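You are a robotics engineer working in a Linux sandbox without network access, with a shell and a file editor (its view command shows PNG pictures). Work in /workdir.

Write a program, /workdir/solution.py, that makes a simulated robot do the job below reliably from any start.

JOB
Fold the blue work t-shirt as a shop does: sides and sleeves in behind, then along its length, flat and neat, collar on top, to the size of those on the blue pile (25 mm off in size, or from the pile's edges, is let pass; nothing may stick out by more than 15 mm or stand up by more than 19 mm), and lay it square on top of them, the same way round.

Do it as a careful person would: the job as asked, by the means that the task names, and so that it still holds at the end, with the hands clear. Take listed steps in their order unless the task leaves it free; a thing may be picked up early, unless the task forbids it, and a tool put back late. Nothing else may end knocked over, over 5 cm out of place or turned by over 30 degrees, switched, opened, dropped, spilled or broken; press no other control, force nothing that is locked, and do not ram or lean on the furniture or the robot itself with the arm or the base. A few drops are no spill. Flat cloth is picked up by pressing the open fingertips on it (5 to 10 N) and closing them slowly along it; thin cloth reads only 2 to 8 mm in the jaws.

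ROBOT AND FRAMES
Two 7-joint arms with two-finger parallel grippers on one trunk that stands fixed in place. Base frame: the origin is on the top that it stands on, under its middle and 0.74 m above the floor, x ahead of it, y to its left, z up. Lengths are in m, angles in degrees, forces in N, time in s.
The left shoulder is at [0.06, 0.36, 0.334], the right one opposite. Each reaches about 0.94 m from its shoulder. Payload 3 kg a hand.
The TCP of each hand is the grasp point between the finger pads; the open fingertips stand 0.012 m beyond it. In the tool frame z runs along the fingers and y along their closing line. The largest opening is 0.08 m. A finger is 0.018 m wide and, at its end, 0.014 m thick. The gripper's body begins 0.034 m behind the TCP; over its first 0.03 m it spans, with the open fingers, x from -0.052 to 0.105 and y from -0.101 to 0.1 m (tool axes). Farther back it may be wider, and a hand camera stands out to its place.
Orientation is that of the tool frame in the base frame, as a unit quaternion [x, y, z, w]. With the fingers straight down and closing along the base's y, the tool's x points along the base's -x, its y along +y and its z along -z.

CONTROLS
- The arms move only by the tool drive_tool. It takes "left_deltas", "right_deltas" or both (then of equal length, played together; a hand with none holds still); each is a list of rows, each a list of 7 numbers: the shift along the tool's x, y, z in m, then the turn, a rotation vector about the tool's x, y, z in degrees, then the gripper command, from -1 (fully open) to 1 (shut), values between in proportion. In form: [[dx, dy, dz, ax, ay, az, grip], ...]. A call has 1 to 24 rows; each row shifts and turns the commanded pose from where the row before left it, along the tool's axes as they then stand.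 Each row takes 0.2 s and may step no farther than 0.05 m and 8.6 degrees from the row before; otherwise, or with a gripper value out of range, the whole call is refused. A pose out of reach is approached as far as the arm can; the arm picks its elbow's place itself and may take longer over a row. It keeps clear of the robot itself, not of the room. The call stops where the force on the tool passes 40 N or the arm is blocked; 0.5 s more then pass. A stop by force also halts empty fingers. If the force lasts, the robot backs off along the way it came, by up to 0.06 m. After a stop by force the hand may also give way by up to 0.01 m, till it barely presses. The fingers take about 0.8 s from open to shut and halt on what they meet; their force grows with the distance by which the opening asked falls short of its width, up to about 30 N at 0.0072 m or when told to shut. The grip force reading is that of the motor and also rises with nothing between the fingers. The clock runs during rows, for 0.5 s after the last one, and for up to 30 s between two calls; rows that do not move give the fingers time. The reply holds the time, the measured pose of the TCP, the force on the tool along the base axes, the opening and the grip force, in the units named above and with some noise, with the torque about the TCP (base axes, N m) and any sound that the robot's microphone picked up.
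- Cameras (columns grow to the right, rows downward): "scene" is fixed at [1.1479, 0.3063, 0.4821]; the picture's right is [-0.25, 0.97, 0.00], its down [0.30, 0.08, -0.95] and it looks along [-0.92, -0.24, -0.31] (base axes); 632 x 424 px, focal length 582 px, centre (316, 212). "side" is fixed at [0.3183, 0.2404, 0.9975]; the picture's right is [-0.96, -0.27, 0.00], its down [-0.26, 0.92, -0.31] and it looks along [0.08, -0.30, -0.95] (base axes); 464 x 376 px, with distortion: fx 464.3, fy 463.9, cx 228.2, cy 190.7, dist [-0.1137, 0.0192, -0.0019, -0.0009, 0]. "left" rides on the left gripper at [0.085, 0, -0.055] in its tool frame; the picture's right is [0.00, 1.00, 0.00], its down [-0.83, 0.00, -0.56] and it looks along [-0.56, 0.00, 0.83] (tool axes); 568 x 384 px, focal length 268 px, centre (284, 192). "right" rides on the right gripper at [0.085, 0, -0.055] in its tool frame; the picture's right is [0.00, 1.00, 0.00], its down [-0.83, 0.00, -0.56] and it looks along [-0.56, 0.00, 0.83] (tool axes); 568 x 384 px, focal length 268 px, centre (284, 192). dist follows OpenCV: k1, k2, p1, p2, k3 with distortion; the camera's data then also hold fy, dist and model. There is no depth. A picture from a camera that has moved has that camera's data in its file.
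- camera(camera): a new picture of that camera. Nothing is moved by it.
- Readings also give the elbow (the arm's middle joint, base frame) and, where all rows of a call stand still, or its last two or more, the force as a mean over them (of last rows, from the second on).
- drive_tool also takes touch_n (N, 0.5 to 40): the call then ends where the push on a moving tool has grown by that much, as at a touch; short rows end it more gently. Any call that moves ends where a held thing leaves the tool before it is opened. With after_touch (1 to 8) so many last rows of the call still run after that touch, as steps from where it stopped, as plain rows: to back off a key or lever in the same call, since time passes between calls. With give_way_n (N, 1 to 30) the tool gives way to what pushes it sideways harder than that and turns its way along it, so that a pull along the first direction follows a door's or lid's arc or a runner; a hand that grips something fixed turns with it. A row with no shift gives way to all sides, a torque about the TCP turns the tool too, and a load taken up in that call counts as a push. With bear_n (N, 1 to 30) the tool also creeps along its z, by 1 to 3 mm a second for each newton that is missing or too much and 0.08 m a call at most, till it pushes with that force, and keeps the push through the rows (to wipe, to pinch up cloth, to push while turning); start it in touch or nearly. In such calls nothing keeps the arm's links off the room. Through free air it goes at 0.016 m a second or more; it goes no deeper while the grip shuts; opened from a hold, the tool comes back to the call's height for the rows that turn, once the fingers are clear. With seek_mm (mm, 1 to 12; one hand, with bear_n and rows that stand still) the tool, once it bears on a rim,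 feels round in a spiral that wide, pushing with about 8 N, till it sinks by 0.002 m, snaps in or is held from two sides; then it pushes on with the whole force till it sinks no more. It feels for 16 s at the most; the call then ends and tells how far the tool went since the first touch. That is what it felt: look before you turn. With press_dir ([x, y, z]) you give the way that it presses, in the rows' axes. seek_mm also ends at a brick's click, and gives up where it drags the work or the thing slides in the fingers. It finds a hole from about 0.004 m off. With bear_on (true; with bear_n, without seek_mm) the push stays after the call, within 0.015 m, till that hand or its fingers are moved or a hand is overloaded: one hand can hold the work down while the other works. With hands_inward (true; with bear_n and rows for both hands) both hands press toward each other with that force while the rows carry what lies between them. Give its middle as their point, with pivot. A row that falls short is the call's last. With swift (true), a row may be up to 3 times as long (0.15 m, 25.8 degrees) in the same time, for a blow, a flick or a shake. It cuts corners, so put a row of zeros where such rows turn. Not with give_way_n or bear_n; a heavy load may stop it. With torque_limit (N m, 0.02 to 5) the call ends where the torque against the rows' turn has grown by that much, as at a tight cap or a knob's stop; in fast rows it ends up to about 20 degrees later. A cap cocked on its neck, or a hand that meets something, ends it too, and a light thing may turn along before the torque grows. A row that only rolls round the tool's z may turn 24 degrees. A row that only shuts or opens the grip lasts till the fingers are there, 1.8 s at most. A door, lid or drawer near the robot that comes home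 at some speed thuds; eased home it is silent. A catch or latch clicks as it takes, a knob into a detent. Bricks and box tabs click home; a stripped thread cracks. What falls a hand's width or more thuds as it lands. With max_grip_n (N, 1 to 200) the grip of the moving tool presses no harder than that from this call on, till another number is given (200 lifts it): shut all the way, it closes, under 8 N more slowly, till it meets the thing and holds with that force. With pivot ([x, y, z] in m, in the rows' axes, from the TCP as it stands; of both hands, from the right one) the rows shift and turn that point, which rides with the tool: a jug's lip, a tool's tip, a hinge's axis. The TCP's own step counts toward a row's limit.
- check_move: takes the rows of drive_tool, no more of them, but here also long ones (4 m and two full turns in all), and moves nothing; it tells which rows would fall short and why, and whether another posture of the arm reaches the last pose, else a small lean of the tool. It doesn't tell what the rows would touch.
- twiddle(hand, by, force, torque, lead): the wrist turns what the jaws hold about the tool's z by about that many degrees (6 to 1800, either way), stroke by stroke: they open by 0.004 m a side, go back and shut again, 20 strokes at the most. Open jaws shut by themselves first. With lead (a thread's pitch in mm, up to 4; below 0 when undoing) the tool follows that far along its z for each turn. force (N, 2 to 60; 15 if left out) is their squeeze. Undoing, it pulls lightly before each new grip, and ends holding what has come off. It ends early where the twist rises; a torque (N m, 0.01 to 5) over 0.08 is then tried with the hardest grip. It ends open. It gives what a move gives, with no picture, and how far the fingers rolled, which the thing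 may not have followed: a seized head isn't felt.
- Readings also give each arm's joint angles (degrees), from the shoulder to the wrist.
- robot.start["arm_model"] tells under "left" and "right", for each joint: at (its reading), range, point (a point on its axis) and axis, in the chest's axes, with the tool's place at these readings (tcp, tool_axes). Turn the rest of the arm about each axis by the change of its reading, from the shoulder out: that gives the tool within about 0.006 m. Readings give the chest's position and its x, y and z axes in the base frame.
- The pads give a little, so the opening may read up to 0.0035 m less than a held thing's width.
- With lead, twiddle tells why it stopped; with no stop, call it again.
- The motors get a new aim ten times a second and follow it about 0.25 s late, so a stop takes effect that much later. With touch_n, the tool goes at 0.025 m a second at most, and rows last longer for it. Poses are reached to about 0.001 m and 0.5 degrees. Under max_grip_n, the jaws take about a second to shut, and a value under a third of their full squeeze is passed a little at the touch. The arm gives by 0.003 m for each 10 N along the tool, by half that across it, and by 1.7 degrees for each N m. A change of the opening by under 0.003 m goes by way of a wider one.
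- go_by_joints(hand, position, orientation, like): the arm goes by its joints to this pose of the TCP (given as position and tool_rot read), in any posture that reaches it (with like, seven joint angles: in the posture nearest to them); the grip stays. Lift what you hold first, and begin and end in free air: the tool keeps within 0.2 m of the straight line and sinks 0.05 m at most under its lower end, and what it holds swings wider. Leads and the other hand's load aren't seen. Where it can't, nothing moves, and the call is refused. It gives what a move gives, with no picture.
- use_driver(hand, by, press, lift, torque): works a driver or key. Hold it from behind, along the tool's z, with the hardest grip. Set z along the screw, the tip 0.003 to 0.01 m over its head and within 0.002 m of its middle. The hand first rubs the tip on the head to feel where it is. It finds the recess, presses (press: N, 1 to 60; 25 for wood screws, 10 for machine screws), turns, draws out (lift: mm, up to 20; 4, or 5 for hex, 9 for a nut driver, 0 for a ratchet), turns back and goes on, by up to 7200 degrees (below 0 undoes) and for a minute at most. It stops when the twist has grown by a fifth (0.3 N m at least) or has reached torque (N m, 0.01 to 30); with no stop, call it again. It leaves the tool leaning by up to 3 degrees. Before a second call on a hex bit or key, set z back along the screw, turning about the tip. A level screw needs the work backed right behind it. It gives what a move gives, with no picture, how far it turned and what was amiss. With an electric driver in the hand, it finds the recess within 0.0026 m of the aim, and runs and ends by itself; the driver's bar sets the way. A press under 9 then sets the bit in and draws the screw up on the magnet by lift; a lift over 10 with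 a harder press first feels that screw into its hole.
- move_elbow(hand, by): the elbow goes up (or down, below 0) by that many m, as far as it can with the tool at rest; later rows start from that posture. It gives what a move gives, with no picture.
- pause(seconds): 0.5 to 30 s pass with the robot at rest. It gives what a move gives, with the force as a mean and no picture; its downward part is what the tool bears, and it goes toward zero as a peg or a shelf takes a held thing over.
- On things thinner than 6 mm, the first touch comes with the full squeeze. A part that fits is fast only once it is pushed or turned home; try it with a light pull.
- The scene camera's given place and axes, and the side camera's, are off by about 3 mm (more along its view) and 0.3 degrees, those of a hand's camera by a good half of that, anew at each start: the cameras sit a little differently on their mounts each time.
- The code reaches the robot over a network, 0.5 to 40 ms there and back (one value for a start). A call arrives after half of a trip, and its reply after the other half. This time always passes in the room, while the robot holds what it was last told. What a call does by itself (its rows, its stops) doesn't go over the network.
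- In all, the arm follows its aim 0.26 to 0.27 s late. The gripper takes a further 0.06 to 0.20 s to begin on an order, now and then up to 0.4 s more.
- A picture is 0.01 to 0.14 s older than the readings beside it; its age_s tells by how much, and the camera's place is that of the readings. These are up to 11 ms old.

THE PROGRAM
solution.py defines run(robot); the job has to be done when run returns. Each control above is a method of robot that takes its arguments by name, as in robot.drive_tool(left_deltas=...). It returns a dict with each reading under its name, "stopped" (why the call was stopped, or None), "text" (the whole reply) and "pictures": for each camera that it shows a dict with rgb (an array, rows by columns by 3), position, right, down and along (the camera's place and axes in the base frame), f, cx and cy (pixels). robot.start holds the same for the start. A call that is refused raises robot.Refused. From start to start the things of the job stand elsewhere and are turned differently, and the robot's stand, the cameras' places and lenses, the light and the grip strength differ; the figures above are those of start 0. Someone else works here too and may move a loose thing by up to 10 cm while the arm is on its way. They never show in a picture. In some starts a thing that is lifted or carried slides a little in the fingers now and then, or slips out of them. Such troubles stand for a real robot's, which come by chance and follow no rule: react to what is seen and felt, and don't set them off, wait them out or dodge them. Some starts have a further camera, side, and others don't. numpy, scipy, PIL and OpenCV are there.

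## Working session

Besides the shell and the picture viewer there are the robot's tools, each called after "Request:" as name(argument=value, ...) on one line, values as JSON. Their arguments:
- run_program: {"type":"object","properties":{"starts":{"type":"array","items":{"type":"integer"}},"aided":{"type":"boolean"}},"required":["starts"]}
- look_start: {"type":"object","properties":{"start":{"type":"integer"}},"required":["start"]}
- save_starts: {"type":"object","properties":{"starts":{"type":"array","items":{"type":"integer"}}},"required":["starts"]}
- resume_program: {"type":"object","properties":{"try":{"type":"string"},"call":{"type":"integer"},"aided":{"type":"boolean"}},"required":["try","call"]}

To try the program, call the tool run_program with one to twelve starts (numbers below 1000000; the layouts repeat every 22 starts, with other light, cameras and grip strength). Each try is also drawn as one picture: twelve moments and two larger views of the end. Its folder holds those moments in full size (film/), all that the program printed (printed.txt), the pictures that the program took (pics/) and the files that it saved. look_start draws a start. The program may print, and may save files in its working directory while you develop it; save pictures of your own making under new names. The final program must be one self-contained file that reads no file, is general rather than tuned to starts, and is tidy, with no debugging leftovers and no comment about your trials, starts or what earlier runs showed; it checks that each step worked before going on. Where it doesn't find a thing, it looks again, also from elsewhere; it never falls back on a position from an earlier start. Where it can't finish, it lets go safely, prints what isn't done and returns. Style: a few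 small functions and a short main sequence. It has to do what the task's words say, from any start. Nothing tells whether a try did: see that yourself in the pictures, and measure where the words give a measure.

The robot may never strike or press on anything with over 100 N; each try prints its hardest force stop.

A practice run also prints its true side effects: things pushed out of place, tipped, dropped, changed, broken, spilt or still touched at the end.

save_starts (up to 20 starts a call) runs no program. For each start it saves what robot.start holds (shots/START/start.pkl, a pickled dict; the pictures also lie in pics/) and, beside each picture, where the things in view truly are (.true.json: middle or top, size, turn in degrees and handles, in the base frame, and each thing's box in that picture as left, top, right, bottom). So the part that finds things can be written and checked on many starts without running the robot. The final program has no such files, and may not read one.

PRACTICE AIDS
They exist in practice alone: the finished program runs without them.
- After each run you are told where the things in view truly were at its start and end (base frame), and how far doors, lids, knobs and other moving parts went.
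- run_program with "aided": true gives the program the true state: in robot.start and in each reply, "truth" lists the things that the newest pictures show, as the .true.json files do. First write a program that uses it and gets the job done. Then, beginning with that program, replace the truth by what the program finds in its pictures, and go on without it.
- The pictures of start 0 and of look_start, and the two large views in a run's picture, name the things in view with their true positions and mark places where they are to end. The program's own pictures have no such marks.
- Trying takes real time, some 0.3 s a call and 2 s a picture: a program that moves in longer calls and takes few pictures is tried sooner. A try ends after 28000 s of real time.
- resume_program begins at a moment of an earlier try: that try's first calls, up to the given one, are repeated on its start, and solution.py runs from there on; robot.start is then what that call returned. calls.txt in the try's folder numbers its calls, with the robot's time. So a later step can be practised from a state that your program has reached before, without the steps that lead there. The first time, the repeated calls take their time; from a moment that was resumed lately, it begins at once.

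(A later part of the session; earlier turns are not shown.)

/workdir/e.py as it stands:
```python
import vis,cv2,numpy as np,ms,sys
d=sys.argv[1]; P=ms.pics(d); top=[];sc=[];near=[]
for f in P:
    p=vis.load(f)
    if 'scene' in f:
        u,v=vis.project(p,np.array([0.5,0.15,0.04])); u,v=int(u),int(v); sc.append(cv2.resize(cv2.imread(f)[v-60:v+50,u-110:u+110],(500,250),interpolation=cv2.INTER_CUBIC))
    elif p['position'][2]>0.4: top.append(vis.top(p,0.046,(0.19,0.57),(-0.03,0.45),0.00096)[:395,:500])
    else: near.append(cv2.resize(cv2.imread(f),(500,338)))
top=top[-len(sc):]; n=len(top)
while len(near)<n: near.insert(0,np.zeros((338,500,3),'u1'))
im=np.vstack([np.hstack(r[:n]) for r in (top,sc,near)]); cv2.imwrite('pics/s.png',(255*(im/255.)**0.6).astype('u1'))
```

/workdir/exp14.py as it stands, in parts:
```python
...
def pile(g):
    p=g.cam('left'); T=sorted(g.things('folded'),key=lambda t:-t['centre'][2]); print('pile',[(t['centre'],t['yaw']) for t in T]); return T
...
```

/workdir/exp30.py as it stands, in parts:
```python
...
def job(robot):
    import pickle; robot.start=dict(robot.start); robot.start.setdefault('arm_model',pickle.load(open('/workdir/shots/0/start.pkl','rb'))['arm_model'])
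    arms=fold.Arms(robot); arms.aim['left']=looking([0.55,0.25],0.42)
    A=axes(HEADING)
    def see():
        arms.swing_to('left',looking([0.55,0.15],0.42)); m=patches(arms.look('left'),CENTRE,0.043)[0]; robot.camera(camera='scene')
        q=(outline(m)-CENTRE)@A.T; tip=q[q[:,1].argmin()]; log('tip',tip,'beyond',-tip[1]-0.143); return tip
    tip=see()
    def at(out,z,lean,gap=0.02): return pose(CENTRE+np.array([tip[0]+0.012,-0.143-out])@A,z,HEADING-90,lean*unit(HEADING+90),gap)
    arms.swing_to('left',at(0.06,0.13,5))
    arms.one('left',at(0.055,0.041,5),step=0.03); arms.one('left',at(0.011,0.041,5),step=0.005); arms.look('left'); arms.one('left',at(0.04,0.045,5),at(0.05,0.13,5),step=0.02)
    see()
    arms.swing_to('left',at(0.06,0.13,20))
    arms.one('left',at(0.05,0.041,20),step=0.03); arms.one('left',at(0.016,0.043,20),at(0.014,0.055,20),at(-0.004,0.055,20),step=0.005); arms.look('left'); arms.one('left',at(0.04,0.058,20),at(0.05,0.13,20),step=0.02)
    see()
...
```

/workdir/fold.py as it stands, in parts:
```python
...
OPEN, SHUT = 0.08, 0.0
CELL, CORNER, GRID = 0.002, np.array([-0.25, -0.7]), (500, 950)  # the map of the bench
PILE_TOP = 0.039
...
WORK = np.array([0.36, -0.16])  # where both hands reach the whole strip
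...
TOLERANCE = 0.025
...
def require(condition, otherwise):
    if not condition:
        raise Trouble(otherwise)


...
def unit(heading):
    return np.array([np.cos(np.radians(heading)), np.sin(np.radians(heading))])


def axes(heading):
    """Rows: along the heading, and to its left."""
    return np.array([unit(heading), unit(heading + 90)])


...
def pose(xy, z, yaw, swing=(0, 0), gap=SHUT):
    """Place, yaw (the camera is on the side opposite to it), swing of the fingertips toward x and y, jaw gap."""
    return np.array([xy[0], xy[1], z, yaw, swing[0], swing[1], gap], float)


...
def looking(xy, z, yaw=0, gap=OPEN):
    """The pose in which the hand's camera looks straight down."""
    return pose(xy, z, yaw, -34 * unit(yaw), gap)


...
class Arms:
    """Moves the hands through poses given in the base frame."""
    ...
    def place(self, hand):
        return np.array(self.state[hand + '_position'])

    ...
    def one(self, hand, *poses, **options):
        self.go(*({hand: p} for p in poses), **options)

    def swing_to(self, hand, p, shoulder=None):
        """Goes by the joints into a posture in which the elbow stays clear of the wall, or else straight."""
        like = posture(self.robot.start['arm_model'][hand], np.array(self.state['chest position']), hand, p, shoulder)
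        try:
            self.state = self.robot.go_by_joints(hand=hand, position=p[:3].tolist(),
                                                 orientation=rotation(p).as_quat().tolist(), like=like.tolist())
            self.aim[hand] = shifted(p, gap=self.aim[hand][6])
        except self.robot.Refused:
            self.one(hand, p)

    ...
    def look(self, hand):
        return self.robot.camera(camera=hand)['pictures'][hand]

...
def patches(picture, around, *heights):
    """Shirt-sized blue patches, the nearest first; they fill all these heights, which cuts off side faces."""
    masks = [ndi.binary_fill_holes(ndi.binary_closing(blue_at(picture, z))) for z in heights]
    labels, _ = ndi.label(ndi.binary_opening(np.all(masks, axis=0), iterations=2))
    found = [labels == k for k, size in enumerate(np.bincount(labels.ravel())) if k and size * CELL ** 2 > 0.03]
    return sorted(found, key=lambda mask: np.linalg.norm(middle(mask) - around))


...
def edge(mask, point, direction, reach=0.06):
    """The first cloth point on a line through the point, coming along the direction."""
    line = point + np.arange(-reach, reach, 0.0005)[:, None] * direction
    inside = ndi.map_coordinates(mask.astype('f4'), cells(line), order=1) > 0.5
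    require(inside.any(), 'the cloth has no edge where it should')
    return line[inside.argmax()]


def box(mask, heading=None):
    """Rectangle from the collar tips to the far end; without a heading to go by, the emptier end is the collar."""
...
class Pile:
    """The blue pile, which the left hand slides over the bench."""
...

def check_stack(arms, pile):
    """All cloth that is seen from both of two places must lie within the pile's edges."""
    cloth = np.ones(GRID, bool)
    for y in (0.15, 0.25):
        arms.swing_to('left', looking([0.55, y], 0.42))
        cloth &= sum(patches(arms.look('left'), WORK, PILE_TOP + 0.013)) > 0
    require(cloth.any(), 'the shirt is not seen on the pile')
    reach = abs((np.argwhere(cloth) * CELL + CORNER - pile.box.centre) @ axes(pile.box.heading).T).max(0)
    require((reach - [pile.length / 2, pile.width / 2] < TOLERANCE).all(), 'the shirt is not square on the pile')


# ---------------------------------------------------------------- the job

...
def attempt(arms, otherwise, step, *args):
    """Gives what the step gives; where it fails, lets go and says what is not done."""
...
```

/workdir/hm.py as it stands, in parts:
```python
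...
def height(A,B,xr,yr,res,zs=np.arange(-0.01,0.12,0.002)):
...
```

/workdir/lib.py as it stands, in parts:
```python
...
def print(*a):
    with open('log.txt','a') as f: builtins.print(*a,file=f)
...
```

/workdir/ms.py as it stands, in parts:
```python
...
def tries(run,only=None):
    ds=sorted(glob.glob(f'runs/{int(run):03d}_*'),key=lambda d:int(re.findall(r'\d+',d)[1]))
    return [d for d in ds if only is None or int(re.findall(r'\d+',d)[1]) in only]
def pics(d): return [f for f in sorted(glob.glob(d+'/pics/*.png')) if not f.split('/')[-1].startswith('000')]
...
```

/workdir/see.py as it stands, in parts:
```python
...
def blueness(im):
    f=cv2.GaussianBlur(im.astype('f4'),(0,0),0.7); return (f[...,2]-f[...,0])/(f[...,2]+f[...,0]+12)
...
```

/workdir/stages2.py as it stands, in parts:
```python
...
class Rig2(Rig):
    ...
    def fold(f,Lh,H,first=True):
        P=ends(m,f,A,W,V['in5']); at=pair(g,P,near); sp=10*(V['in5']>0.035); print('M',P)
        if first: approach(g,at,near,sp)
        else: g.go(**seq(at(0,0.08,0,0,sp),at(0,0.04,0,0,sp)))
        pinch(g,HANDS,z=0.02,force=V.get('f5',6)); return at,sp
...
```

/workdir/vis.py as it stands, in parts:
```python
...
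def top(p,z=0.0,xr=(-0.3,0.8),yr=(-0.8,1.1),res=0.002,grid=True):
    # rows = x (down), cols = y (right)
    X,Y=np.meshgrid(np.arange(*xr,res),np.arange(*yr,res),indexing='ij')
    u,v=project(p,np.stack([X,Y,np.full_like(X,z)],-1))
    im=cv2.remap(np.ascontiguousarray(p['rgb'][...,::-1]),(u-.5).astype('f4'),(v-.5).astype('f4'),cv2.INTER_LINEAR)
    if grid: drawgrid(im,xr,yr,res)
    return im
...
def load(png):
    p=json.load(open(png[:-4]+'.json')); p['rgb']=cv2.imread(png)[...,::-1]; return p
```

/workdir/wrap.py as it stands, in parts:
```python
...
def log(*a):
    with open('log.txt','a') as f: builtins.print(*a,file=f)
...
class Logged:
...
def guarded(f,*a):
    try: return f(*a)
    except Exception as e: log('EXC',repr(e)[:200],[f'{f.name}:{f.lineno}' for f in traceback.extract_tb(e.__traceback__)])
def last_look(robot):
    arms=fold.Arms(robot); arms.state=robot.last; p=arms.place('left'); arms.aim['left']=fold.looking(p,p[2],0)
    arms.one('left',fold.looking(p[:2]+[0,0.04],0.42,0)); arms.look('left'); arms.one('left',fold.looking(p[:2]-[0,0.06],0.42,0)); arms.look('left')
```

View /workdir/pics/t41.png

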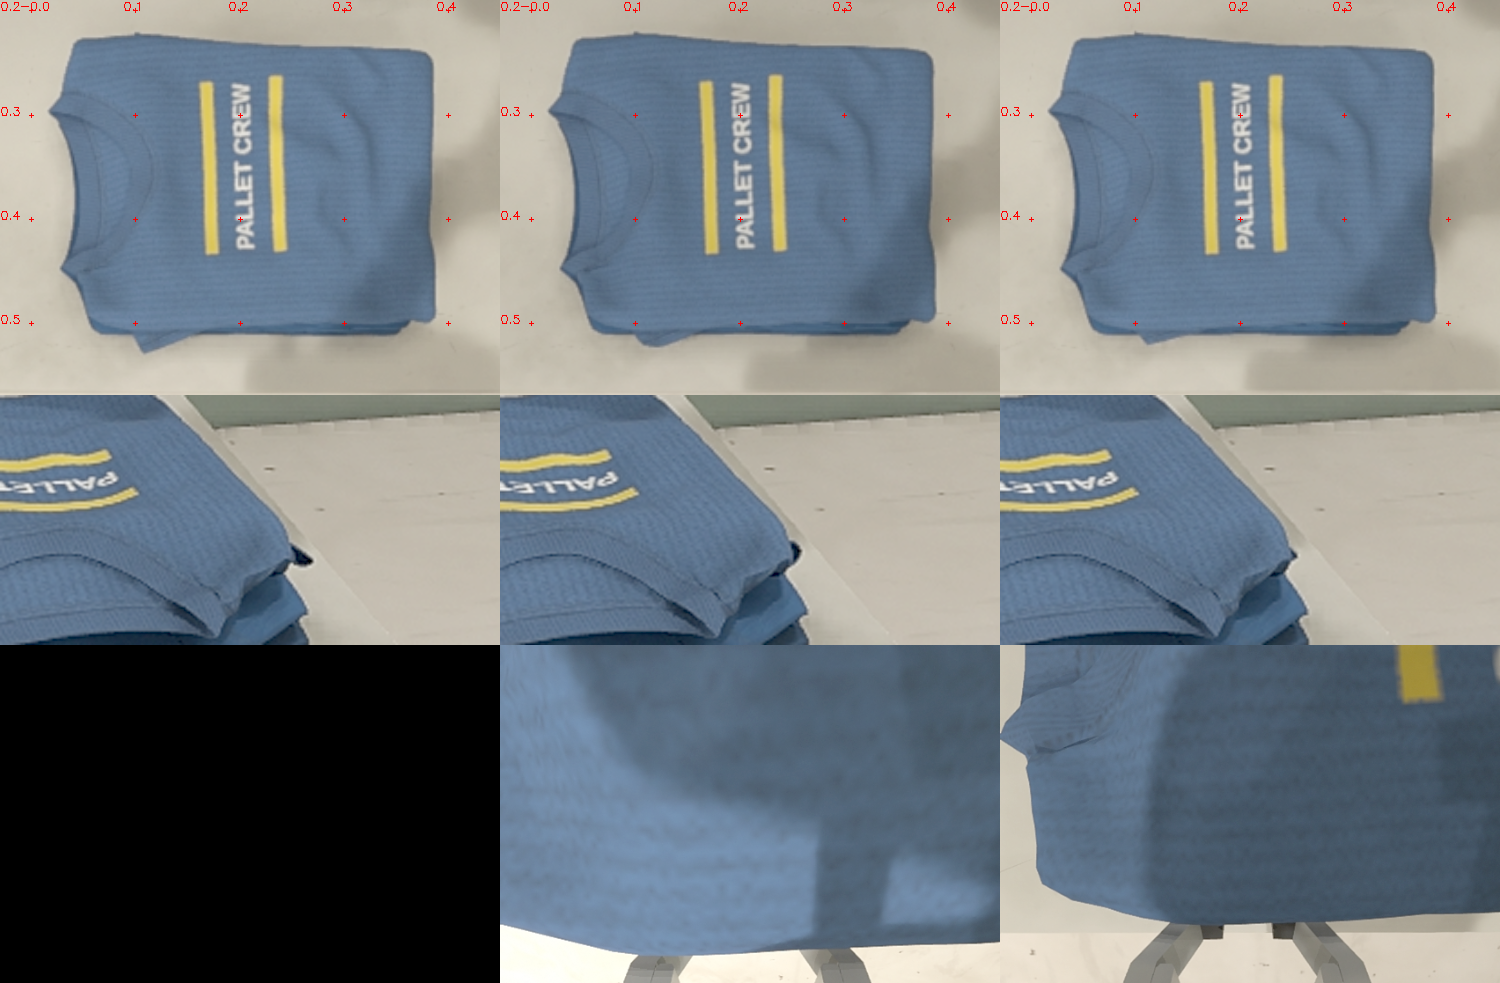

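```bash
cd /workdir && cat > ear3.py <<'EOF'
import numpy as np,vis,ms,fold,json,sys
from fold import *
def rise(mask,pile):
    along,across=axes(pile.heading)
    rim=np.array([edge(mask,pile.centre+a*along-0.143*across,across) for a in np.arange(-0.13,0.06,0.005)])
    r=(rim[:-7]-rim[7:])@across; k=r.argmax(); return r[k],(rim[7+k]-pile.centre)@axes(pile.heading).T
out=[]
for run in sys.argv[1:]:
  for d in ms.tries(run):
    P=[f for f in ms.pics(d) if 'scene' not in f]; pos=[np.array(json.load(open(f[:-4]+'.json'))['position']) for f in P]
    k=[i for i in range(len(P)-1) if np.linalg.norm(pos[i+1]-pos[i]-[0,0.1,0])<0.006 and abs(pos[i][1]-0.15)<0.01]
    if not k: continue
    k=k[0]; slab=box(patches(vis.load(P[k-2]),[0.37,0.2],0.01,0.029)[0],90)
    m=np.all([sum(patches(vis.load(P[j]),WORK,0.052))>0 for j in (k,k+1)],0)
    r,q=rise(m,slab); out.append((round(r*1e3),d[5:],np.round(q*1e3).tolist()))
for o in sorted(out,reverse=True)[:14]: print(o)
print(len(out))
EOF
python ear3.py 34 35 36 37
python - <<'EOF'
s=open('/workdir/exp30.py').read()
a=s.index("    arms.swing_to('left',at(0.06,0.13,5))"); b=s.index('def run')
s=s[:a]+"""    for deep in (-0.014,-0.022):
        arms.swing_to('left',at(0.06,0.13,10))
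        arms.one('left',at(0.055,0.041,10),step=0.03); arms.one('left',at(0.015,0.041,10),at(0.013,0.054,10),at(deep,0.054,10),step=0.006); arms.look('left'); arms.one('left',at(0.04,0.058,10),at(0.05,0.13,10),step=0.02)
        see()
"""+s[b:]
open('/workdir/exp31.py','w').write(s)
EOF
cp exp31.py solution.py
```

```text
(16, '037_start585086', [-85.0, -154.0])
(15, '036_start623500', [-60.0, -153.0])
(14, '034_start517023', [-70.0, -159.0])
(10, '036_start858396', [-30.0, -153.0])
(8, '037_start499055', [-90.0, -149.0])
(5, '034_start494053', [-25.0, -146.0])
(4, '036_start571037', [-85.0, -145.0])
(4, '035_start639680', [-95.0, -136.0])
(4, '034_start846716', [-95.0, -157.0])
(3, '036_start894799', [-95.0, -142.0])
(3, '036_start851016', [-75.0, -142.0])
(3, '036_start205797', [-95.0, -140.0])
(3, '035_start628129', [55.0, -142.0])
(3, '034_start95295', [-95.0, -139.0])
47
```

Request:
resume_program(try="037_start585086", call=104)

```text
start 585086: the program ran to its end; ended at 254 s after 19 calls; force stops 0; side effects: crew pile was pushed out of place; picture: runs/042_start585086/film.png
truly, at the start (base frame, m): blue work t-shirt middle [0.363, 0.077, 0.016], its own corners (two of the hem, then the upper outer ends) [[0.437, -0.176, 0.002], [0.339, 0.266, 0.002], [0.38, 0.271, 0.029], [0.291, -0.112, 0.001]], the middle of its top edge [0.161, 0.142, 0.002], 45% lying open; folded work t-shirt middle [0.257, 0.614, 0.029], turned 102.0 degrees; folded work t-shirt middle [0.244, 0.6, 0.009], turned 99.0 degrees
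truly, at the end (base frame, m): blue work t-shirt middle [0.366, 0.219, 0.051], its own corners (two of the hem, then the upper outer ends) [[0.501, 0.109, 0.058], [0.333, 0.095, 0.047], [0.441, 0.127, 0.058], [0.31, 0.163, 0.053]], the middle of its top edge [0.364, 0.046, 0.041], 27% lying open; folded work t-shirt middle [0.368, 0.2, 0.029], turned 180.0 degrees
```

```bash
cd /workdir && cp final_037.py solution.py && grep -E 'tip|EXC|!' runs/042_start585086/log.txt | cut -c1-170; python e.py runs/042_start585086 && cp pics/s.png pics/t42.png
```

```text
tip [-0.087 -0.154] beyond 0.01142300091891535
tip [-0.123 -0.139] beyond -0.003660725816738014
tip [-0.125 -0.139] beyond -0.003650253889075167
```

View /workdir/pics/t42.png

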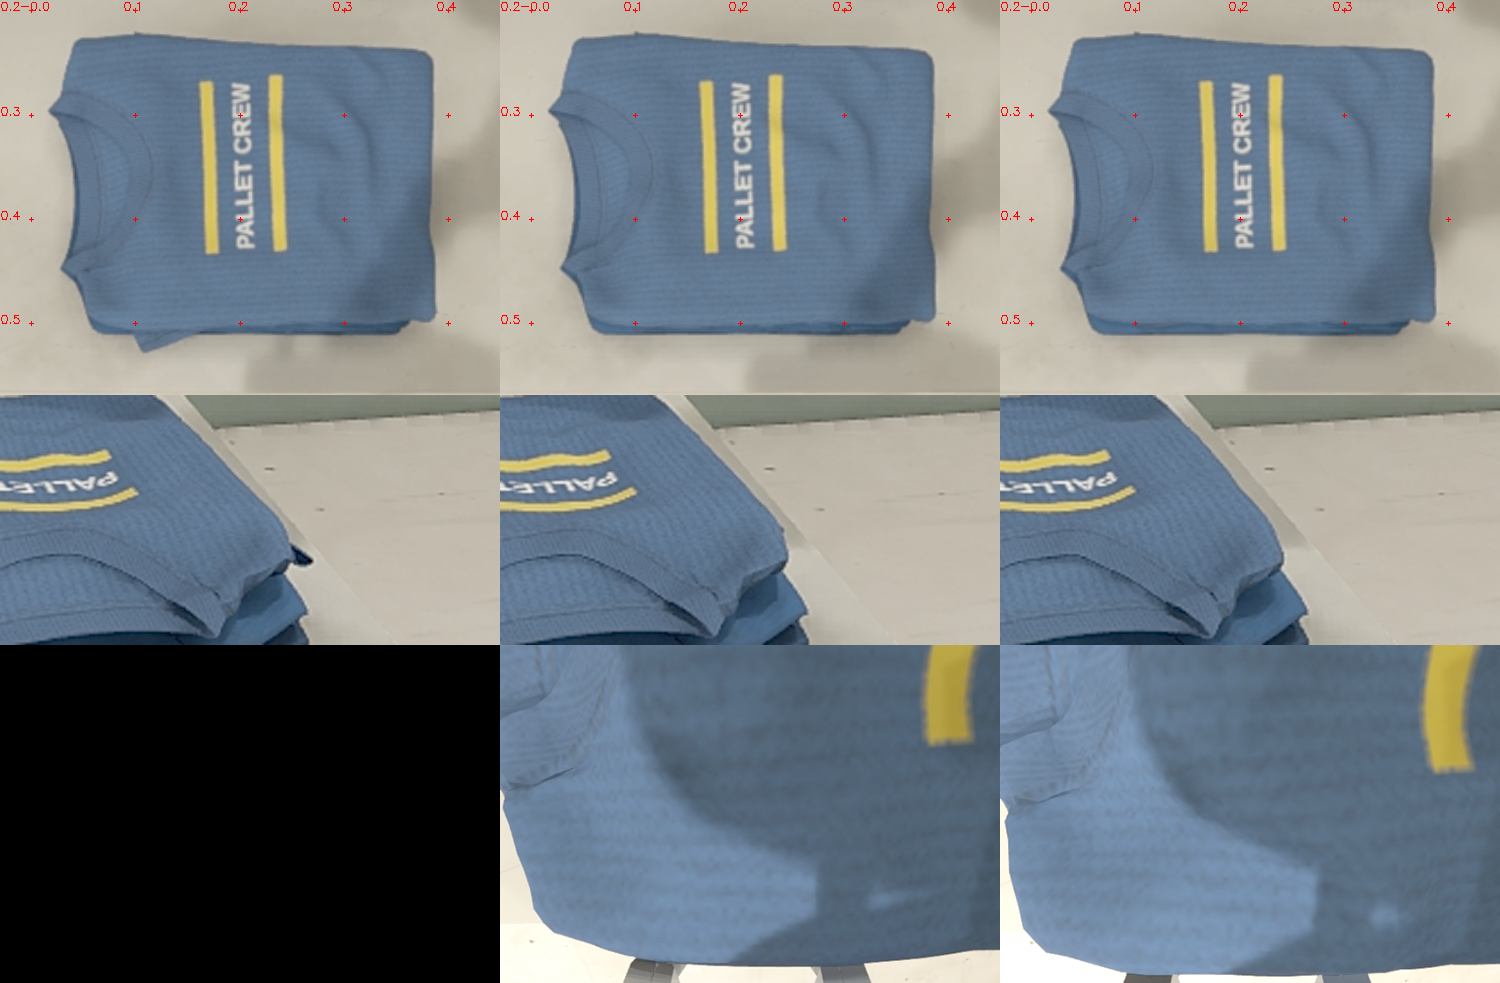

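```bash
cd /workdir && python - <<'EOF'
s=open('final_037.py').read()
a=s.index('def check_stack'); b=s.index('# ---------------------------------------------------------------- the job')
new='''def see_stack(arms, pile):
    """Checks that the cloth, as seen from both of two places, lies within the pile's edges.

    The hem's corner shows as a step in the outer side: gives its place on that side and how far it sticks out.
    """
    cloth = np.ones(GRID, bool)
    for y in (0.15, 0.25):
        arms.swing_to('left', looking([0.55, y], 0.42))
        cloth &= sum(patches(arms.look('left'), WORK, PILE_TOP + 0.013)) > 0
    require(cloth.any(), 'the shirt is not seen on the pile')
    along, across = axes(pile.box.heading)
    reach = abs((np.argwhere(cloth) * CELL + CORNER - pile.box.centre) @ np.c_[along, across]).max(0)
    outer = pile.box.centre - pile.width / 2 * across
    rim = np.array([edge(cloth, outer + a * along, across) for a in np.arange(-0.13, 0.06, 0.005)])
    steps = (rim[:-7] - rim[7:]) @ across
    return (reach - [pile.length / 2, pile.width / 2]).max(), rim[steps.argmax()] + 0.045 * along, steps.max()


def tuck_in(arms, spot, ahead):
    """Pushes a corner in under the top layer: the fingertips come up from below it and pass just over the pile."""
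    def at(inward, dz, gap=0.02):
        return pose(spot + inward * unit(ahead), PILE_TOP + dz, ahead - 180, 10 * unit(ahead), gap)

    arms.swing_to('left', at(-0.064, 0.09))
    arms.one('left', at(-0.06, 0.002), step=0.03)
    arms.one('left', at(-0.019, 0.002), at(-0.017, 0.015), at(0.012, 0.015), step=0.006)
    arms.one('left', at(-0.044, 0.019), at(-0.054, 0.09, OPEN), step=0.02)


def finish_stack(arms, pile):
    overhang, corner, sticks_out = see_stack(arms, pile)
    for _ in range(2):
        if sticks_out > 0.008:
            tuck_in(arms, corner, pile.box.heading + 90)
            overhang, corner, sticks_out = see_stack(arms, pile)
    require(overhang < TOLERANCE, 'the shirt is not square on the pile')
    require(sticks_out < 0.015, 'a corner of the hem sticks out')


'''
new=new.replace('''    """Checks that the cloth, as seen from both of two places, lies within the pile's edges.

    The hem's corner shows as a step in the outer side: gives its place on that side and how far it sticks out.
    """''','''    """How far the cloth overhangs the pile, and the place and size of the step that the hem makes in its side."""''')
s=s[:a]+new+s[b:]
s=s.replace('    check_stack(arms, pile)\n','    finish_stack(arms, pile)\n')
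open('fold.py','w').write(s)
EOF
diff final_037.py fold.py; awk 'length>120' fold.py
cat > exp32.py <<'EOF'
import sys; sys.path.insert(0,'/workdir')
from wrap import *
import fold,vis,ms,json,glob
from fold import *
def job(robot):
    import pickle; robot.start=dict(robot.start); robot.start.setdefault('arm_model',pickle.load(open('/workdir/shots/0/start.pkl','rb'))['arm_model'])
    arms=fold.Arms(robot); arms.aim['left']=looking([0.55,0.25],0.42); arms.aim['right']=pose([0.52,-0.44],0.25,30,gap=OPEN)
    d='/workdir/runs/'+open('/workdir/cur.txt').read().strip()
    P=[f for f in ms.pics(d) if 'scene' not in f]; pos=[np.array(json.load(open(f[:-4]+'.json'))['position']) for f in P]
    k=[i for i in range(len(P)-1) if np.linalg.norm(pos[i+1]-pos[i]-[0,0.1,0])<0.006 and abs(pos[i][1]-0.15)<0.01][0]
    pile=Pile.__new__(Pile); pile.arms=arms; pile.home=box(patches(vis.load(P[0]),[0.27,0.63],0.01,0.029)[0]); pile.box=box(patches(vis.load(P[k-2]),[0.37,0.2],0.01,0.029)[0],90)
    pile.expected=pile.box[:2]; pile.length,pile.width=pile.home.length+0.02,pile.home.width+0.008
    see=fold.see_stack
    def traced(*a): r=see(*a); log('STACK',r); return r
    fold.see_stack=traced
    attempt(arms,'x',fold.finish_stack,arms,pile); attempt(arms,'y',retry,arms,pile.put_back); last_look(robot)
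def run(robot): guarded(job,Logged(robot))
EOF
echo 036_start623500 > cur.txt; cp exp32.py solution.py
```

```text
627,628c627,628
< def check_stack(arms, pile):
<     """All cloth that is seen from both of two places must lie within the pile's edges."""
---
> def see_stack(arms, pile):
>     """How far the cloth overhangs the pile, and the place and size of the step that the hem makes in its side."""
634,635c634,660
<     reach = abs((np.argwhere(cloth) * CELL + CORNER - pile.box.centre) @ axes(pile.box.heading).T).max(0)
<     require((reach - [pile.length / 2, pile.width / 2] < TOLERANCE).all(), 'the shirt is not square on the pile')
---
>     along, across = axes(pile.box.heading)
>     reach = abs((np.argwhere(cloth) * CELL + CORNER - pile.box.centre) @ np.c_[along, across]).max(0)
>     outer = pile.box.centre - pile.width / 2 * across
>     rim = np.array([edge(cloth, outer + a * along, across) for a in np.arange(-0.13, 0.06, 0.005)])
>     steps = (rim[:-7] - rim[7:]) @ across
>     return (reach - [pile.length / 2, pile.width / 2]).max(), rim[steps.argmax()] + 0.045 * along, steps.max()
> 
> 
> def tuck_in(arms, spot, ahead):
>     """Pushes a corner in under the top layer: the fingertips come up from below it and pass just over the pile."""
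>     def at(inward, dz, gap=0.02):
>         return pose(spot + inward * unit(ahead), PILE_TOP + dz, ahead - 180, 10 * unit(ahead), gap)
> 
>     arms.swing_to('left', at(-0.064, 0.09))
>     arms.one('left', at(-0.06, 0.002), step=0.03)
>     arms.one('left', at(-0.019, 0.002), at(-0.017, 0.015), at(0.012, 0.015), step=0.006)
>     arms.one('left', at(-0.044, 0.019), at(-0.054, 0.09, OPEN), step=0.02)
> 
> 
> def finish_stack(arms, pile):
>     overhang, corner, sticks_out = see_stack(arms, pile)
>     for _ in range(2):
>         if sticks_out > 0.008:
>             tuck_in(arms, corner, pile.box.heading + 90)
>             overhang, corner, sticks_out = see_stack(arms, pile)
>     require(overhang < TOLERANCE, 'the shirt is not square on the pile')
>     require(sticks_out < 0.015, 'a corner of the hem sticks out')
659c684
<     check_stack(arms, pile)
---
>     finish_stack(arms, pile)
```

Request:
resume_program(try="036_start623500", call=107)

```text
start 623500: the program ran to its end; ended at 310 s after 34 calls; force stops 0; side effects: none; picture: runs/043_start623500/film.png
truly, at the start (base frame, m): blue work t-shirt middle [0.349, 0.046, 0.016], its own corners (two of the hem, then the upper outer ends) [[0.321, -0.217, 0.002], [0.399, 0.229, 0.002], [0.438, 0.218, 0.029], [0.211, -0.102, 0.001]], the middle of its top edge [0.187, 0.183, 0.002], 45% lying open
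truly, at the end (base frame, m): blue work t-shirt middle [0.308, 0.625, 0.05], its own corners (two of the hem, then the upper outer ends) [[0.221, 0.598, 0.047], [0.198, 0.671, 0.045], [0.237, 0.555, 0.057], [0.217, 0.694, 0.06]], the middle of its top edge [0.112, 0.654, 0.041], 30% lying open; folded work t-shirt middle [0.275, 0.624, 0.029], turned 93.0 degrees
```

```bash
cd /workdir && cp final_037.py solution.py && grep -E 'STACK|EXC|!|TROUBLE|tuck' runs/043_start623500/log.txt | cut -c1-170; cat runs/043_start623500/printed.txt; cat > tk.py <<'EOF'
import vis,cv2,numpy as np,ms,sys,json,fold,hm
from scipy import ndimage as ndi
from see import blueness
rows=[]
for d in sys.argv[2:]:
    P=[f for f in ms.pics(d) if 'scene' not in f]; pos=[np.array(json.load(open(f[:-4]+'.json'))['position']) for f in P]
    K=[i for i in range(len(P)-1) if np.linalg.norm(pos[i+1]-pos[i]-[0,0.1,0])<0.006 and abs(pos[i][1]-0.15)<0.01]
    xr,yr,res=(0.17,0.57),(-0.02,0.44),0.00115; g=lambda im:(255*(im/255.)**0.6).astype('u1')[:345,:398]
    row=[g(vis.top(vis.load(P[k]),0.046,xr,yr,res)) for k in (K[0],K[-1])]
    H,Tx=hm.height(vis.load(P[K[-1]]),vis.load(P[K[-1]+1]),xr,yr,res,np.arange(0.0,0.11,0.002)); m=ndi.binary_fill_holes(blueness(Tx[...,::-1])>0.13); e=ndi.binary_erosion(m,iterations=8)
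    h=cv2.applyColorMap(np.clip((H-0.039)/0.06*255,0,255).astype('u1'),cv2.COLORMAP_TURBO); h[~m]=255; cv2.putText(h,f'{d[5:]} med {np.median(H[e])*1e3:.0f} max {np.percentile(H[e],99.7)*1e3:.0f}',(10,16),0,.5,(0,0,0),1); row.append(h[:345,:398])
    F=vis.load(P[-1]); c=fold.box(fold.patches(F,[0.27,0.63],0.046)[0],0).centre
    row.append(g(vis.top(F,0.046,(c[0]-0.215,c[0]+0.215),(c[1]-0.25,c[1]+0.25),0.00124))); rows.append(np.hstack(row))
cv2.imwrite(sys.argv[1],np.vstack(rows))
EOF
python tk.py pics/t43.png runs/043_start623500
```

```text
STACK (np.float64(0.009126763884884315), array([0.501, 0.132]), np.float64(0.002000000000000011))
```

View /workdir/pics/t43.png

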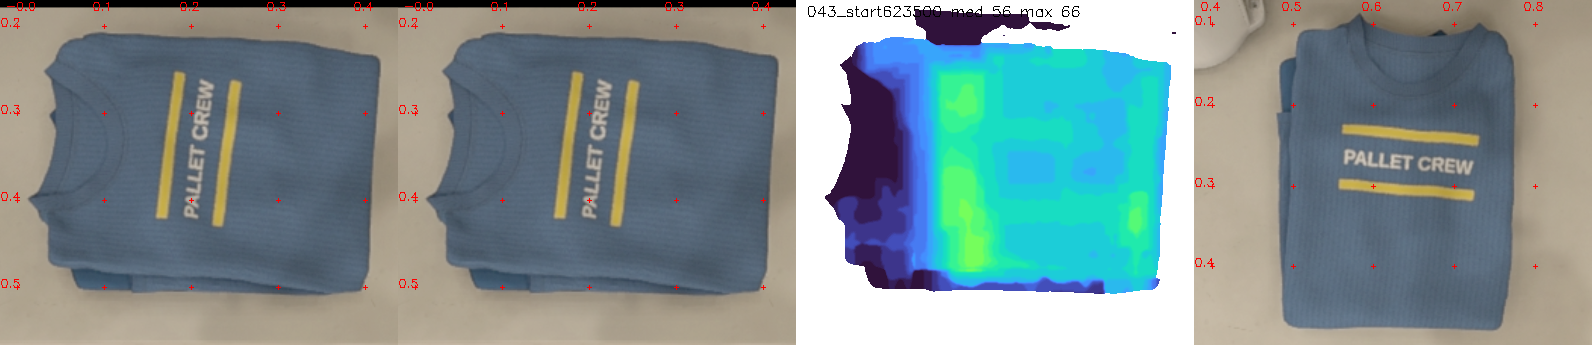

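```bash
cd /workdir && echo 037_start585086 > cur.txt; cp exp32.py solution.py
```

```text
(no output)
```

Request:
resume_program(try="037_start585086", call=104)

```text
start 585086: the program ran to its end; ended at 320 s after 43 calls; force stops 0; side effects: none; picture: runs/044_start585086/film.png
truly, at the start (base frame, m): blue work t-shirt middle [0.363, 0.077, 0.016], its own corners (two of the hem, then the upper outer ends) [[0.437, -0.176, 0.002], [0.339, 0.266, 0.002], [0.38, 0.271, 0.029], [0.291, -0.112, 0.001]], the middle of its top edge [0.161, 0.142, 0.002], 45% lying open; folded work t-shirt middle [0.257, 0.614, 0.029], turned 102.0 degrees; folded work t-shirt middle [0.244, 0.6, 0.009], turned 99.0 degrees
truly, at the end (base frame, m): blue work t-shirt middle [0.27, 0.625, 0.051], its own corners (two of the hem, then the upper outer ends) [[0.186, 0.466, 0.051], [0.142, 0.636, 0.047], [0.191, 0.533, 0.058], [0.205, 0.67, 0.053]], the middle of its top edge [0.1, 0.596, 0.041], 28% lying open; folded work t-shirt middle [0.25, 0.621, 0.029], turned 101.0 degrees; folded work t-shirt middle [0.245, 0.614, 0.009], turned 100.0 degrees
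```

```bash
cd /workdir && cp final_037.py solution.py && grep -E 'STACK|EXC|!|TROUBLE|tuck' runs/044_start585086/log.txt | cut -c1-170; cat runs/044_start585086/printed.txt; python tk.py pics/t44.png runs/044_start585086
```

```text
STACK (np.float64(0.011548910985065136), array([0.509, 0.124]), np.float64(0.015999999999999966))
[5 8s 234.8] tuck_in:647 J l[0.573,0.124,0.129] F w79.7 q[22,24,2,117,4,49,20]
[6 10s 236.4] tuck_in:648  l[0.569,0.124,0.042] F w20.2 q[23,34,1,116,6,39,19]
[7 39s 240.2] tuck_in:649  l[0.497,0.125,0.054] F w20.2 q[25,25,2,131,6,34,21]
[8 53s 242.3] tuck_in:650  l[0.564,0.124,0.129] F w79.6 q[23,23,1,118,5,48,20]
STACK (np.float64(0.001201996739690181), array([0.507, 0.115]), np.float64(0.002000000000000024))
```

View /workdir/pics/t44.png

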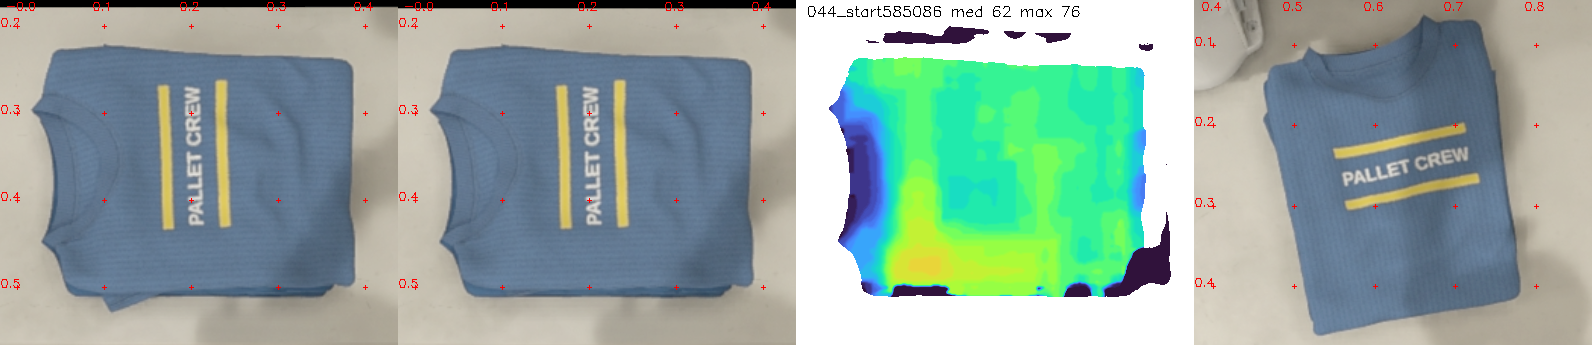

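```bash
cd /workdir; nproc; uptime; for r in 035 036 037; do for d in runs/${r}_*; do echo "$d $(stat -c %y $d/solution.py | cut -c12-19) $(stat -c %y $d/pics/002_left.png 2>/dev/null | cut -c12-19) $(stat -c %y $d/film.png | cut -c12-19)"; done | sort -k4; done
python - <<'EOF'
import glob,random,re
used={int(d.split('start')[-1]) for d in glob.glob('/workdir/runs/*_start*')}
random.seed(45); lay=list(range(22)); random.shuffle(lay); out=[]
for l in lay[:12]:
    while True:
        n=random.randrange(1000,999999)
        if n%22==l and n not in used: out.append(n); break
print(out)
EOF
```

```text
2
 03:59:45 up 16:04,  0 users,  load average: 0.00, 0.02, 0.00
runs/035_start143395 21:14:38 00:00:00 00:00:00
runs/035_start196894 21:15:40 00:00:00 00:00:00
runs/035_start223983 21:15:46 00:00:00 00:00:00
runs/035_start24034 21:15:35 00:00:00 00:00:00
runs/035_start30340 21:14:38 00:00:00 00:00:00
runs/035_start381242 21:14:38 00:00:00 00:00:00
runs/035_start483927 21:15:36 00:00:00 00:00:00
runs/035_start628129 21:14:36 00:00:00 00:00:00
runs/035_start639680 21:14:38 00:00:00 00:00:00
runs/035_start702221 21:14:33 00:00:00 00:00:00
runs/035_start839245 21:15:33 00:00:00 00:00:00
runs/035_start901688 21:15:37 00:00:00 00:00:00
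runs/036_start19406 23:04:28 00:00:00 00:00:00
runs/036_start205797 23:04:23 00:00:00 00:00:00
runs/036_start268463 23:04:26 00:00:00 00:00:00
runs/036_start310745 23:03:35 00:00:00 00:00:00
runs/036_start571037 23:03:36 00:00:00 00:00:00
runs/036_start623500 23:03:35 00:00:00 00:00:00
runs/036_start633892 23:03:35 00:00:00 00:00:00
runs/036_start717323 23:04:26 00:00:00 00:00:00
runs/036_start851016 23:04:22 00:00:00 00:00:00
runs/036_start858396 23:04:24 00:00:00 00:00:00
runs/036_start894799 23:03:35 00:00:00 00:00:00
runs/036_start969884 23:03:35 00:00:00 00:00:00
runs/037_start205271 00:34:02 00:00:00 00:00:00
runs/037_start228082 00:34:04 00:00:00 00:00:00
runs/037_start282721 00:33:34 00:00:00 00:00:00
runs/037_start342016 00:34:02 00:00:00 00:00:00
runs/037_start479645 00:33:35 00:00:00 00:00:00
runs/037_start499055 00:33:34 00:00:00 00:00:00
runs/037_start583698 00:33:33 00:00:00 00:00:00
runs/037_start585086 00:33:34 00:00:00 00:00:00
runs/037_start649520 00:34:04 00:00:00 00:00:00
runs/037_start673765 00:34:01 00:00:00 00:00:00
runs/037_start827687 00:34:03 00:00:00 00:00:00
runs/037_start853720 00:33:34 00:00:00 00:00:00
[652097, 517612, 478591, 810096, 316459, 650369, 886320, 641338, 727119, 546550, 961750, 727598]
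```

```bash
cd /workdir && python - <<'EOF'
s=open('fold.py').read()
s=s.replace('''def finish_stack(arms, pile):
''','''def finish_stack(arms, pile):
    """Tucks the hem's corner in if it shows, and checks that the shirt lies square."""
''')
open('fold.py','w').write(s)
EOF
cp fold.py fold_045.py && cp fold.py solution.py && python -c "import solution" && awk 'length>120' solution.py; grep -nE '^(import|from)|open\(|print' solution.py; sed -n 625,664p solution.py
```

```text
7:import re
8:from collections import namedtuple
9:from contextlib import suppress
11:import cv2
12:import numpy as np
13:from scipy import ndimage as ndi
14:from scipy.spatial.transform import Rotation as Rot
693:        print(f'{otherwise}: {why}')


def see_stack(arms, pile):
    """How far the cloth overhangs the pile, and the place and size of the step that the hem makes in its side."""
    cloth = np.ones(GRID, bool)
    for y in (0.15, 0.25):
        arms.swing_to('left', looking([0.55, y], 0.42))
        cloth &= sum(patches(arms.look('left'), WORK, PILE_TOP + 0.013)) > 0
    require(cloth.any(), 'the shirt is not seen on the pile')
    along, across = axes(pile.box.heading)
    reach = abs((np.argwhere(cloth) * CELL + CORNER - pile.box.centre) @ np.c_[along, across]).max(0)
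    outer = pile.box.centre - pile.width / 2 * across
    rim = np.array([edge(cloth, outer + a * along, across) for a in np.arange(-0.13, 0.06, 0.005)])
    steps = (rim[:-7] - rim[7:]) @ across
    return (reach - [pile.length / 2, pile.width / 2]).max(), rim[steps.argmax()] + 0.045 * along, steps.max()


def tuck_in(arms, spot, ahead):
    """Pushes a corner in under the top layer: the fingertips come up from below it and pass just over the pile."""
    def at(inward, dz, gap=0.02):
        return pose(spot + inward * unit(ahead), PILE_TOP + dz, ahead - 180, 10 * unit(ahead), gap)

    arms.swing_to('left', at(-0.064, 0.09))
    arms.one('left', at(-0.06, 0.002), step=0.03)
    arms.one('left', at(-0.019, 0.002), at(-0.017, 0.015), at(0.012, 0.015), step=0.006)
    arms.one('left', at(-0.044, 0.019), at(-0.054, 0.09, OPEN), step=0.02)


def finish_stack(arms, pile):
    """Tucks the hem's corner in if it shows, and checks that the shirt lies square."""
    overhang, corner, sticks_out = see_stack(arms, pile)
    for _ in range(2):
        if sticks_out > 0.008:
            tuck_in(arms, corner, pile.box.heading + 90)
            overhang, corner, sticks_out = see_stack(arms, pile)
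    require(overhang < TOLERANCE, 'the shirt is not square on the pile')
    require(sticks_out < 0.015, 'a corner of the hem sticks out')


# ---------------------------------------------------------------- the job
```

Request:
run_program(starts=[652097,517612,478591,810096,316459,650369])

```text
start 652097: the program ran to its end; ended at 290 s after 129 calls; force stops 0; side effects: none; picture: runs/045_start652097/film.png
truly, at the start (base frame, m): blue work t-shirt middle [0.408, 0.102, 0.016], its own corners (two of the hem, then the upper outer ends) [[0.427, -0.162, 0.002], [0.424, 0.291, 0.002], [0.465, 0.287, 0.029], [0.298, -0.068, 0.001]], the middle of its top edge [0.224, 0.208, 0.002], 45% lying open; folded work t-shirt middle [0.28, 0.616, 0.029], turned 105.0 degrees; folded work t-shirt middle [0.268, 0.606, 0.009], turned 102.0 degrees
truly, at the end (base frame, m): blue work t-shirt middle [0.294, 0.621, 0.051], its own corners (two of the hem, then the upper outer ends) [[0.2, 0.537, 0.043], [0.18, 0.621, 0.049], [0.246, 0.547, 0.059], [0.2, 0.664, 0.058]], the middle of its top edge [0.1, 0.587, 0.041], 30% lying open

start 517612: the program ran to its end; ended at 291 s after 129 calls; force stops 0; side effects: none; picture: runs/045_start517612/film.png
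truly, at the start (base frame, m): blue work t-shirt middle [0.363, 0.077, 0.016], its own corners (two of the hem, then the upper outer ends) [[0.437, -0.176, 0.002], [0.339, 0.266, 0.002], [0.38, 0.271, 0.029], [0.291, -0.112, 0.001]], the middle of its top edge [0.161, 0.142, 0.002], 45% lying open; folded work t-shirt middle [0.257, 0.614, 0.029], turned 102.0 degrees; folded work t-shirt middle [0.244, 0.6, 0.009], turned 99.0 degrees
truly, at the end (base frame, m): blue work t-shirt middle [0.263, 0.635, 0.05], its own corners (two of the hem, then the upper outer ends) [[0.167, 0.562, 0.053], [0.132, 0.682, 0.049], [0.208, 0.584, 0.052], [0.169, 0.661, 0.051]], the middle of its top edge [0.077, 0.61, 0.041], 31% lying open

start 478591: the program ran to its end; ended at 75 s after 44 calls; force stops 1, the hardest at 40 N; side effects: none; picture: runs/045_start478591/film.png
truly, at the start (base frame, m): blue work t-shirt middle [0.351, 0.114, 0.016], its own corners (two of the hem, then the upper outer ends) [[0.356, -0.15, 0.002], [0.377, 0.302, 0.002], [0.417, 0.297, 0.029], [0.232, -0.05, 0.001]], the middle of its top edge [0.173, 0.229, 0.002], 45% lying open; folded work t-shirt middle [0.234, 0.637, 0.029], turned 100.0 degrees; folded work t-shirt middle [0.22, 0.622, 0.009], turned 98.0 degrees
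truly, at the end (base frame, m): blue work t-shirt middle [0.394, 0.041, 0.029], its own corners (two of the hem, then the upper outer ends) [[0.378, -0.182, 0.002], [0.418, 0.238, 0.001], [0.228, 0.134, 0.005], [0.439, -0.073, 0.017]], the middle of its top edge [0.375, 0.032, 0.057], 22% lying open; folded work t-shirt middle [0.234, 0.637, 0.029], turned 100.0 degrees; folded work t-shirt middle [0.22, 0.622, 0.009], turned 98.0 degrees
The shirt is not neatly on the pile: no collar is found

start 810096: the program ran to its end; ended at 294 s after 127 calls; force stops 0; side effects: none; picture: runs/045_start810096/film.png
truly, at the start (base frame, m): blue work t-shirt middle [0.345, 0.059, 0.016], its own corners (two of the hem, then the upper outer ends) [[0.307, -0.203, 0.002], [0.401, 0.24, 0.002], [0.44, 0.228, 0.029], [0.201, -0.084, 0.001]], the middle of its top edge [0.188, 0.202, 0.002], 45% lying open; folded work t-shirt middle [0.337, 0.612, 0.029], turned 88.0 degrees; folded work t-shirt middle [0.32, 0.611, 0.009], turned 86.0 degrees
truly, at the end (base frame, m): blue work t-shirt middle [0.355, 0.611, 0.05], its own corners (two of the hem, then the upper outer ends) [[0.223, 0.564, 0.041], [0.239, 0.648, 0.048], [0.259, 0.554, 0.053], [0.287, 0.665, 0.057]], the middle of its top edge [0.169, 0.63, 0.041], 29% lying open

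start 316459: the program ran to its end; ended at 294 s after 129 calls; force stops 0; side effects: none; picture: runs/045_start316459/film.png
truly, at the start (base frame, m): blue work t-shirt middle [0.338, 0.137, 0.016], its own corners (two of the hem, then the upper outer ends) [[0.342, -0.127, 0.002], [0.364, 0.325, 0.002], [0.405, 0.319, 0.029], [0.219, -0.027, 0.001]], the middle of its top edge [0.16, 0.253, 0.002], 45% lying open; folded work t-shirt middle [0.202, 0.625, 0.029], turned 92.0 degrees; folded work t-shirt middle [0.185, 0.619, 0.009], turned 89.0 degrees
truly, at the end (base frame, m): blue work t-shirt middle [0.22, 0.642, 0.05], its own corners (two of the hem, then the upper outer ends) [[0.126, 0.589, 0.043], [0.099, 0.655, 0.046], [0.144, 0.588, 0.06], [0.13, 0.697, 0.06]], the middle of its top edge [0.031, 0.63, 0.041], 29% lying open

start 650369: the program ran to its end; ended at 295 s after 128 calls; force stops 0; side effects: none; picture: runs/045_start650369/film.png
truly, at the start (base frame, m): blue work t-shirt middle [0.364, 0.05, 0.016], its own corners (two of the hem, then the upper outer ends) [[0.4, -0.212, 0.002], [0.367, 0.24, 0.002], [0.408, 0.239, 0.029], [0.265, -0.127, 0.001]], the middle of its top edge [0.173, 0.144, 0.002], 45% lying open; folded work t-shirt middle [0.264, 0.624, 0.029], turned 97.0 degrees; folded work t-shirt middle [0.25, 0.61, 0.009], turned 95.0 degrees
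truly, at the end (base frame, m): blue work t-shirt middle [0.275, 0.634, 0.05], its own corners (two of the hem, then the upper outer ends) [[0.138, 0.583, 0.044], [0.145, 0.683, 0.043], [0.208, 0.56, 0.049], [0.194, 0.69, 0.058]], the middle of its top edge [0.096, 0.615, 0.041], 28% lying open
```

```bash
cd /workdir; cat runs/045_start478591/calls.txt | cut -c1-260; ls runs/045_start478591/pics/*.png runs/045_start478591/film; python ms.py 45:478591 all 4 400; cp pics/s.png pics/t45.png
```

```text
1 2.3 s go_by_joints
2 2.3 s camera
3 4.6 s go_by_joints
4 6.3 s go_by_joints
5 6.3 s camera
6 9.4 s drive_tool
7 10.7 s drive_tool
8 12.2 s drive_tool
9 14.5 s drive_tool
10 17.3 s drive_tool
11 17.3 s camera
12 20.9 s go_by_joints
13 23.7 s drive_tool
14 23.7 s camera
15 23.8 s camera
16 24.9 s drive_tool
17 26.1 s drive_tool
18 32.2 s drive_tool
19 36.2 s drive_tool
20 39.2 s drive_tool
21 40.5 s drive_tool
22 41.9 s drive_tool
23 45.8 s go_by_joints
24 48.1 s go_by_joints
25 48.9 s go_by_joints
26 51.5 s go_by_joints
27 51.6 s camera
28 54.1 s go_by_joints
29 54.1 s camera
30 57.0 s go_by_joints
31 57.0 s camera
32 58.3 s drive_tool
33 59.0 s go_by_joints
34 61.4 s go_by_joints
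35 62.1 s go_by_joints
36 65.0 s go_by_joints
37 65.0 s camera
38 67.5 s go_by_joints
39 67.6 s camera
40 70.4 s go_by_joints
41 70.4 s camera
42 71.7 s drive_tool
43 72.5 s go_by_joints
44 74.8 s go_by_joints
runs/045_start478591/pics/000_left.png
runs/045_start478591/pics/000_right.png
runs/045_start478591/pics/000_scene.png
runs/045_start478591/pics/000_side.png
runs/045_start478591/pics/002_left.png
runs/045_start478591/pics/006_right.png
runs/045_start478591/pics/014_right.png
runs/045_start478591/pics/018_left.png
runs/045_start478591/pics/019_right.png
runs/045_start478591/pics/035_right.png
runs/045_start478591/pics/037_right.png
runs/045_start478591/pics/040_right.png
runs/045_start478591/pics/047_right.png
runs/045_start478591/pics/050_right.png
runs/045_start478591/pics/052_right.png

runs/045_start478591/film:
00_0s.png
01_6s.png
02_12s.png
03_24s.png
04_32s.png
05_39s.png
06_46s.png
07_52s.png
08_57s.png
09_68s.png
10_75s.png
11_75s.png
```

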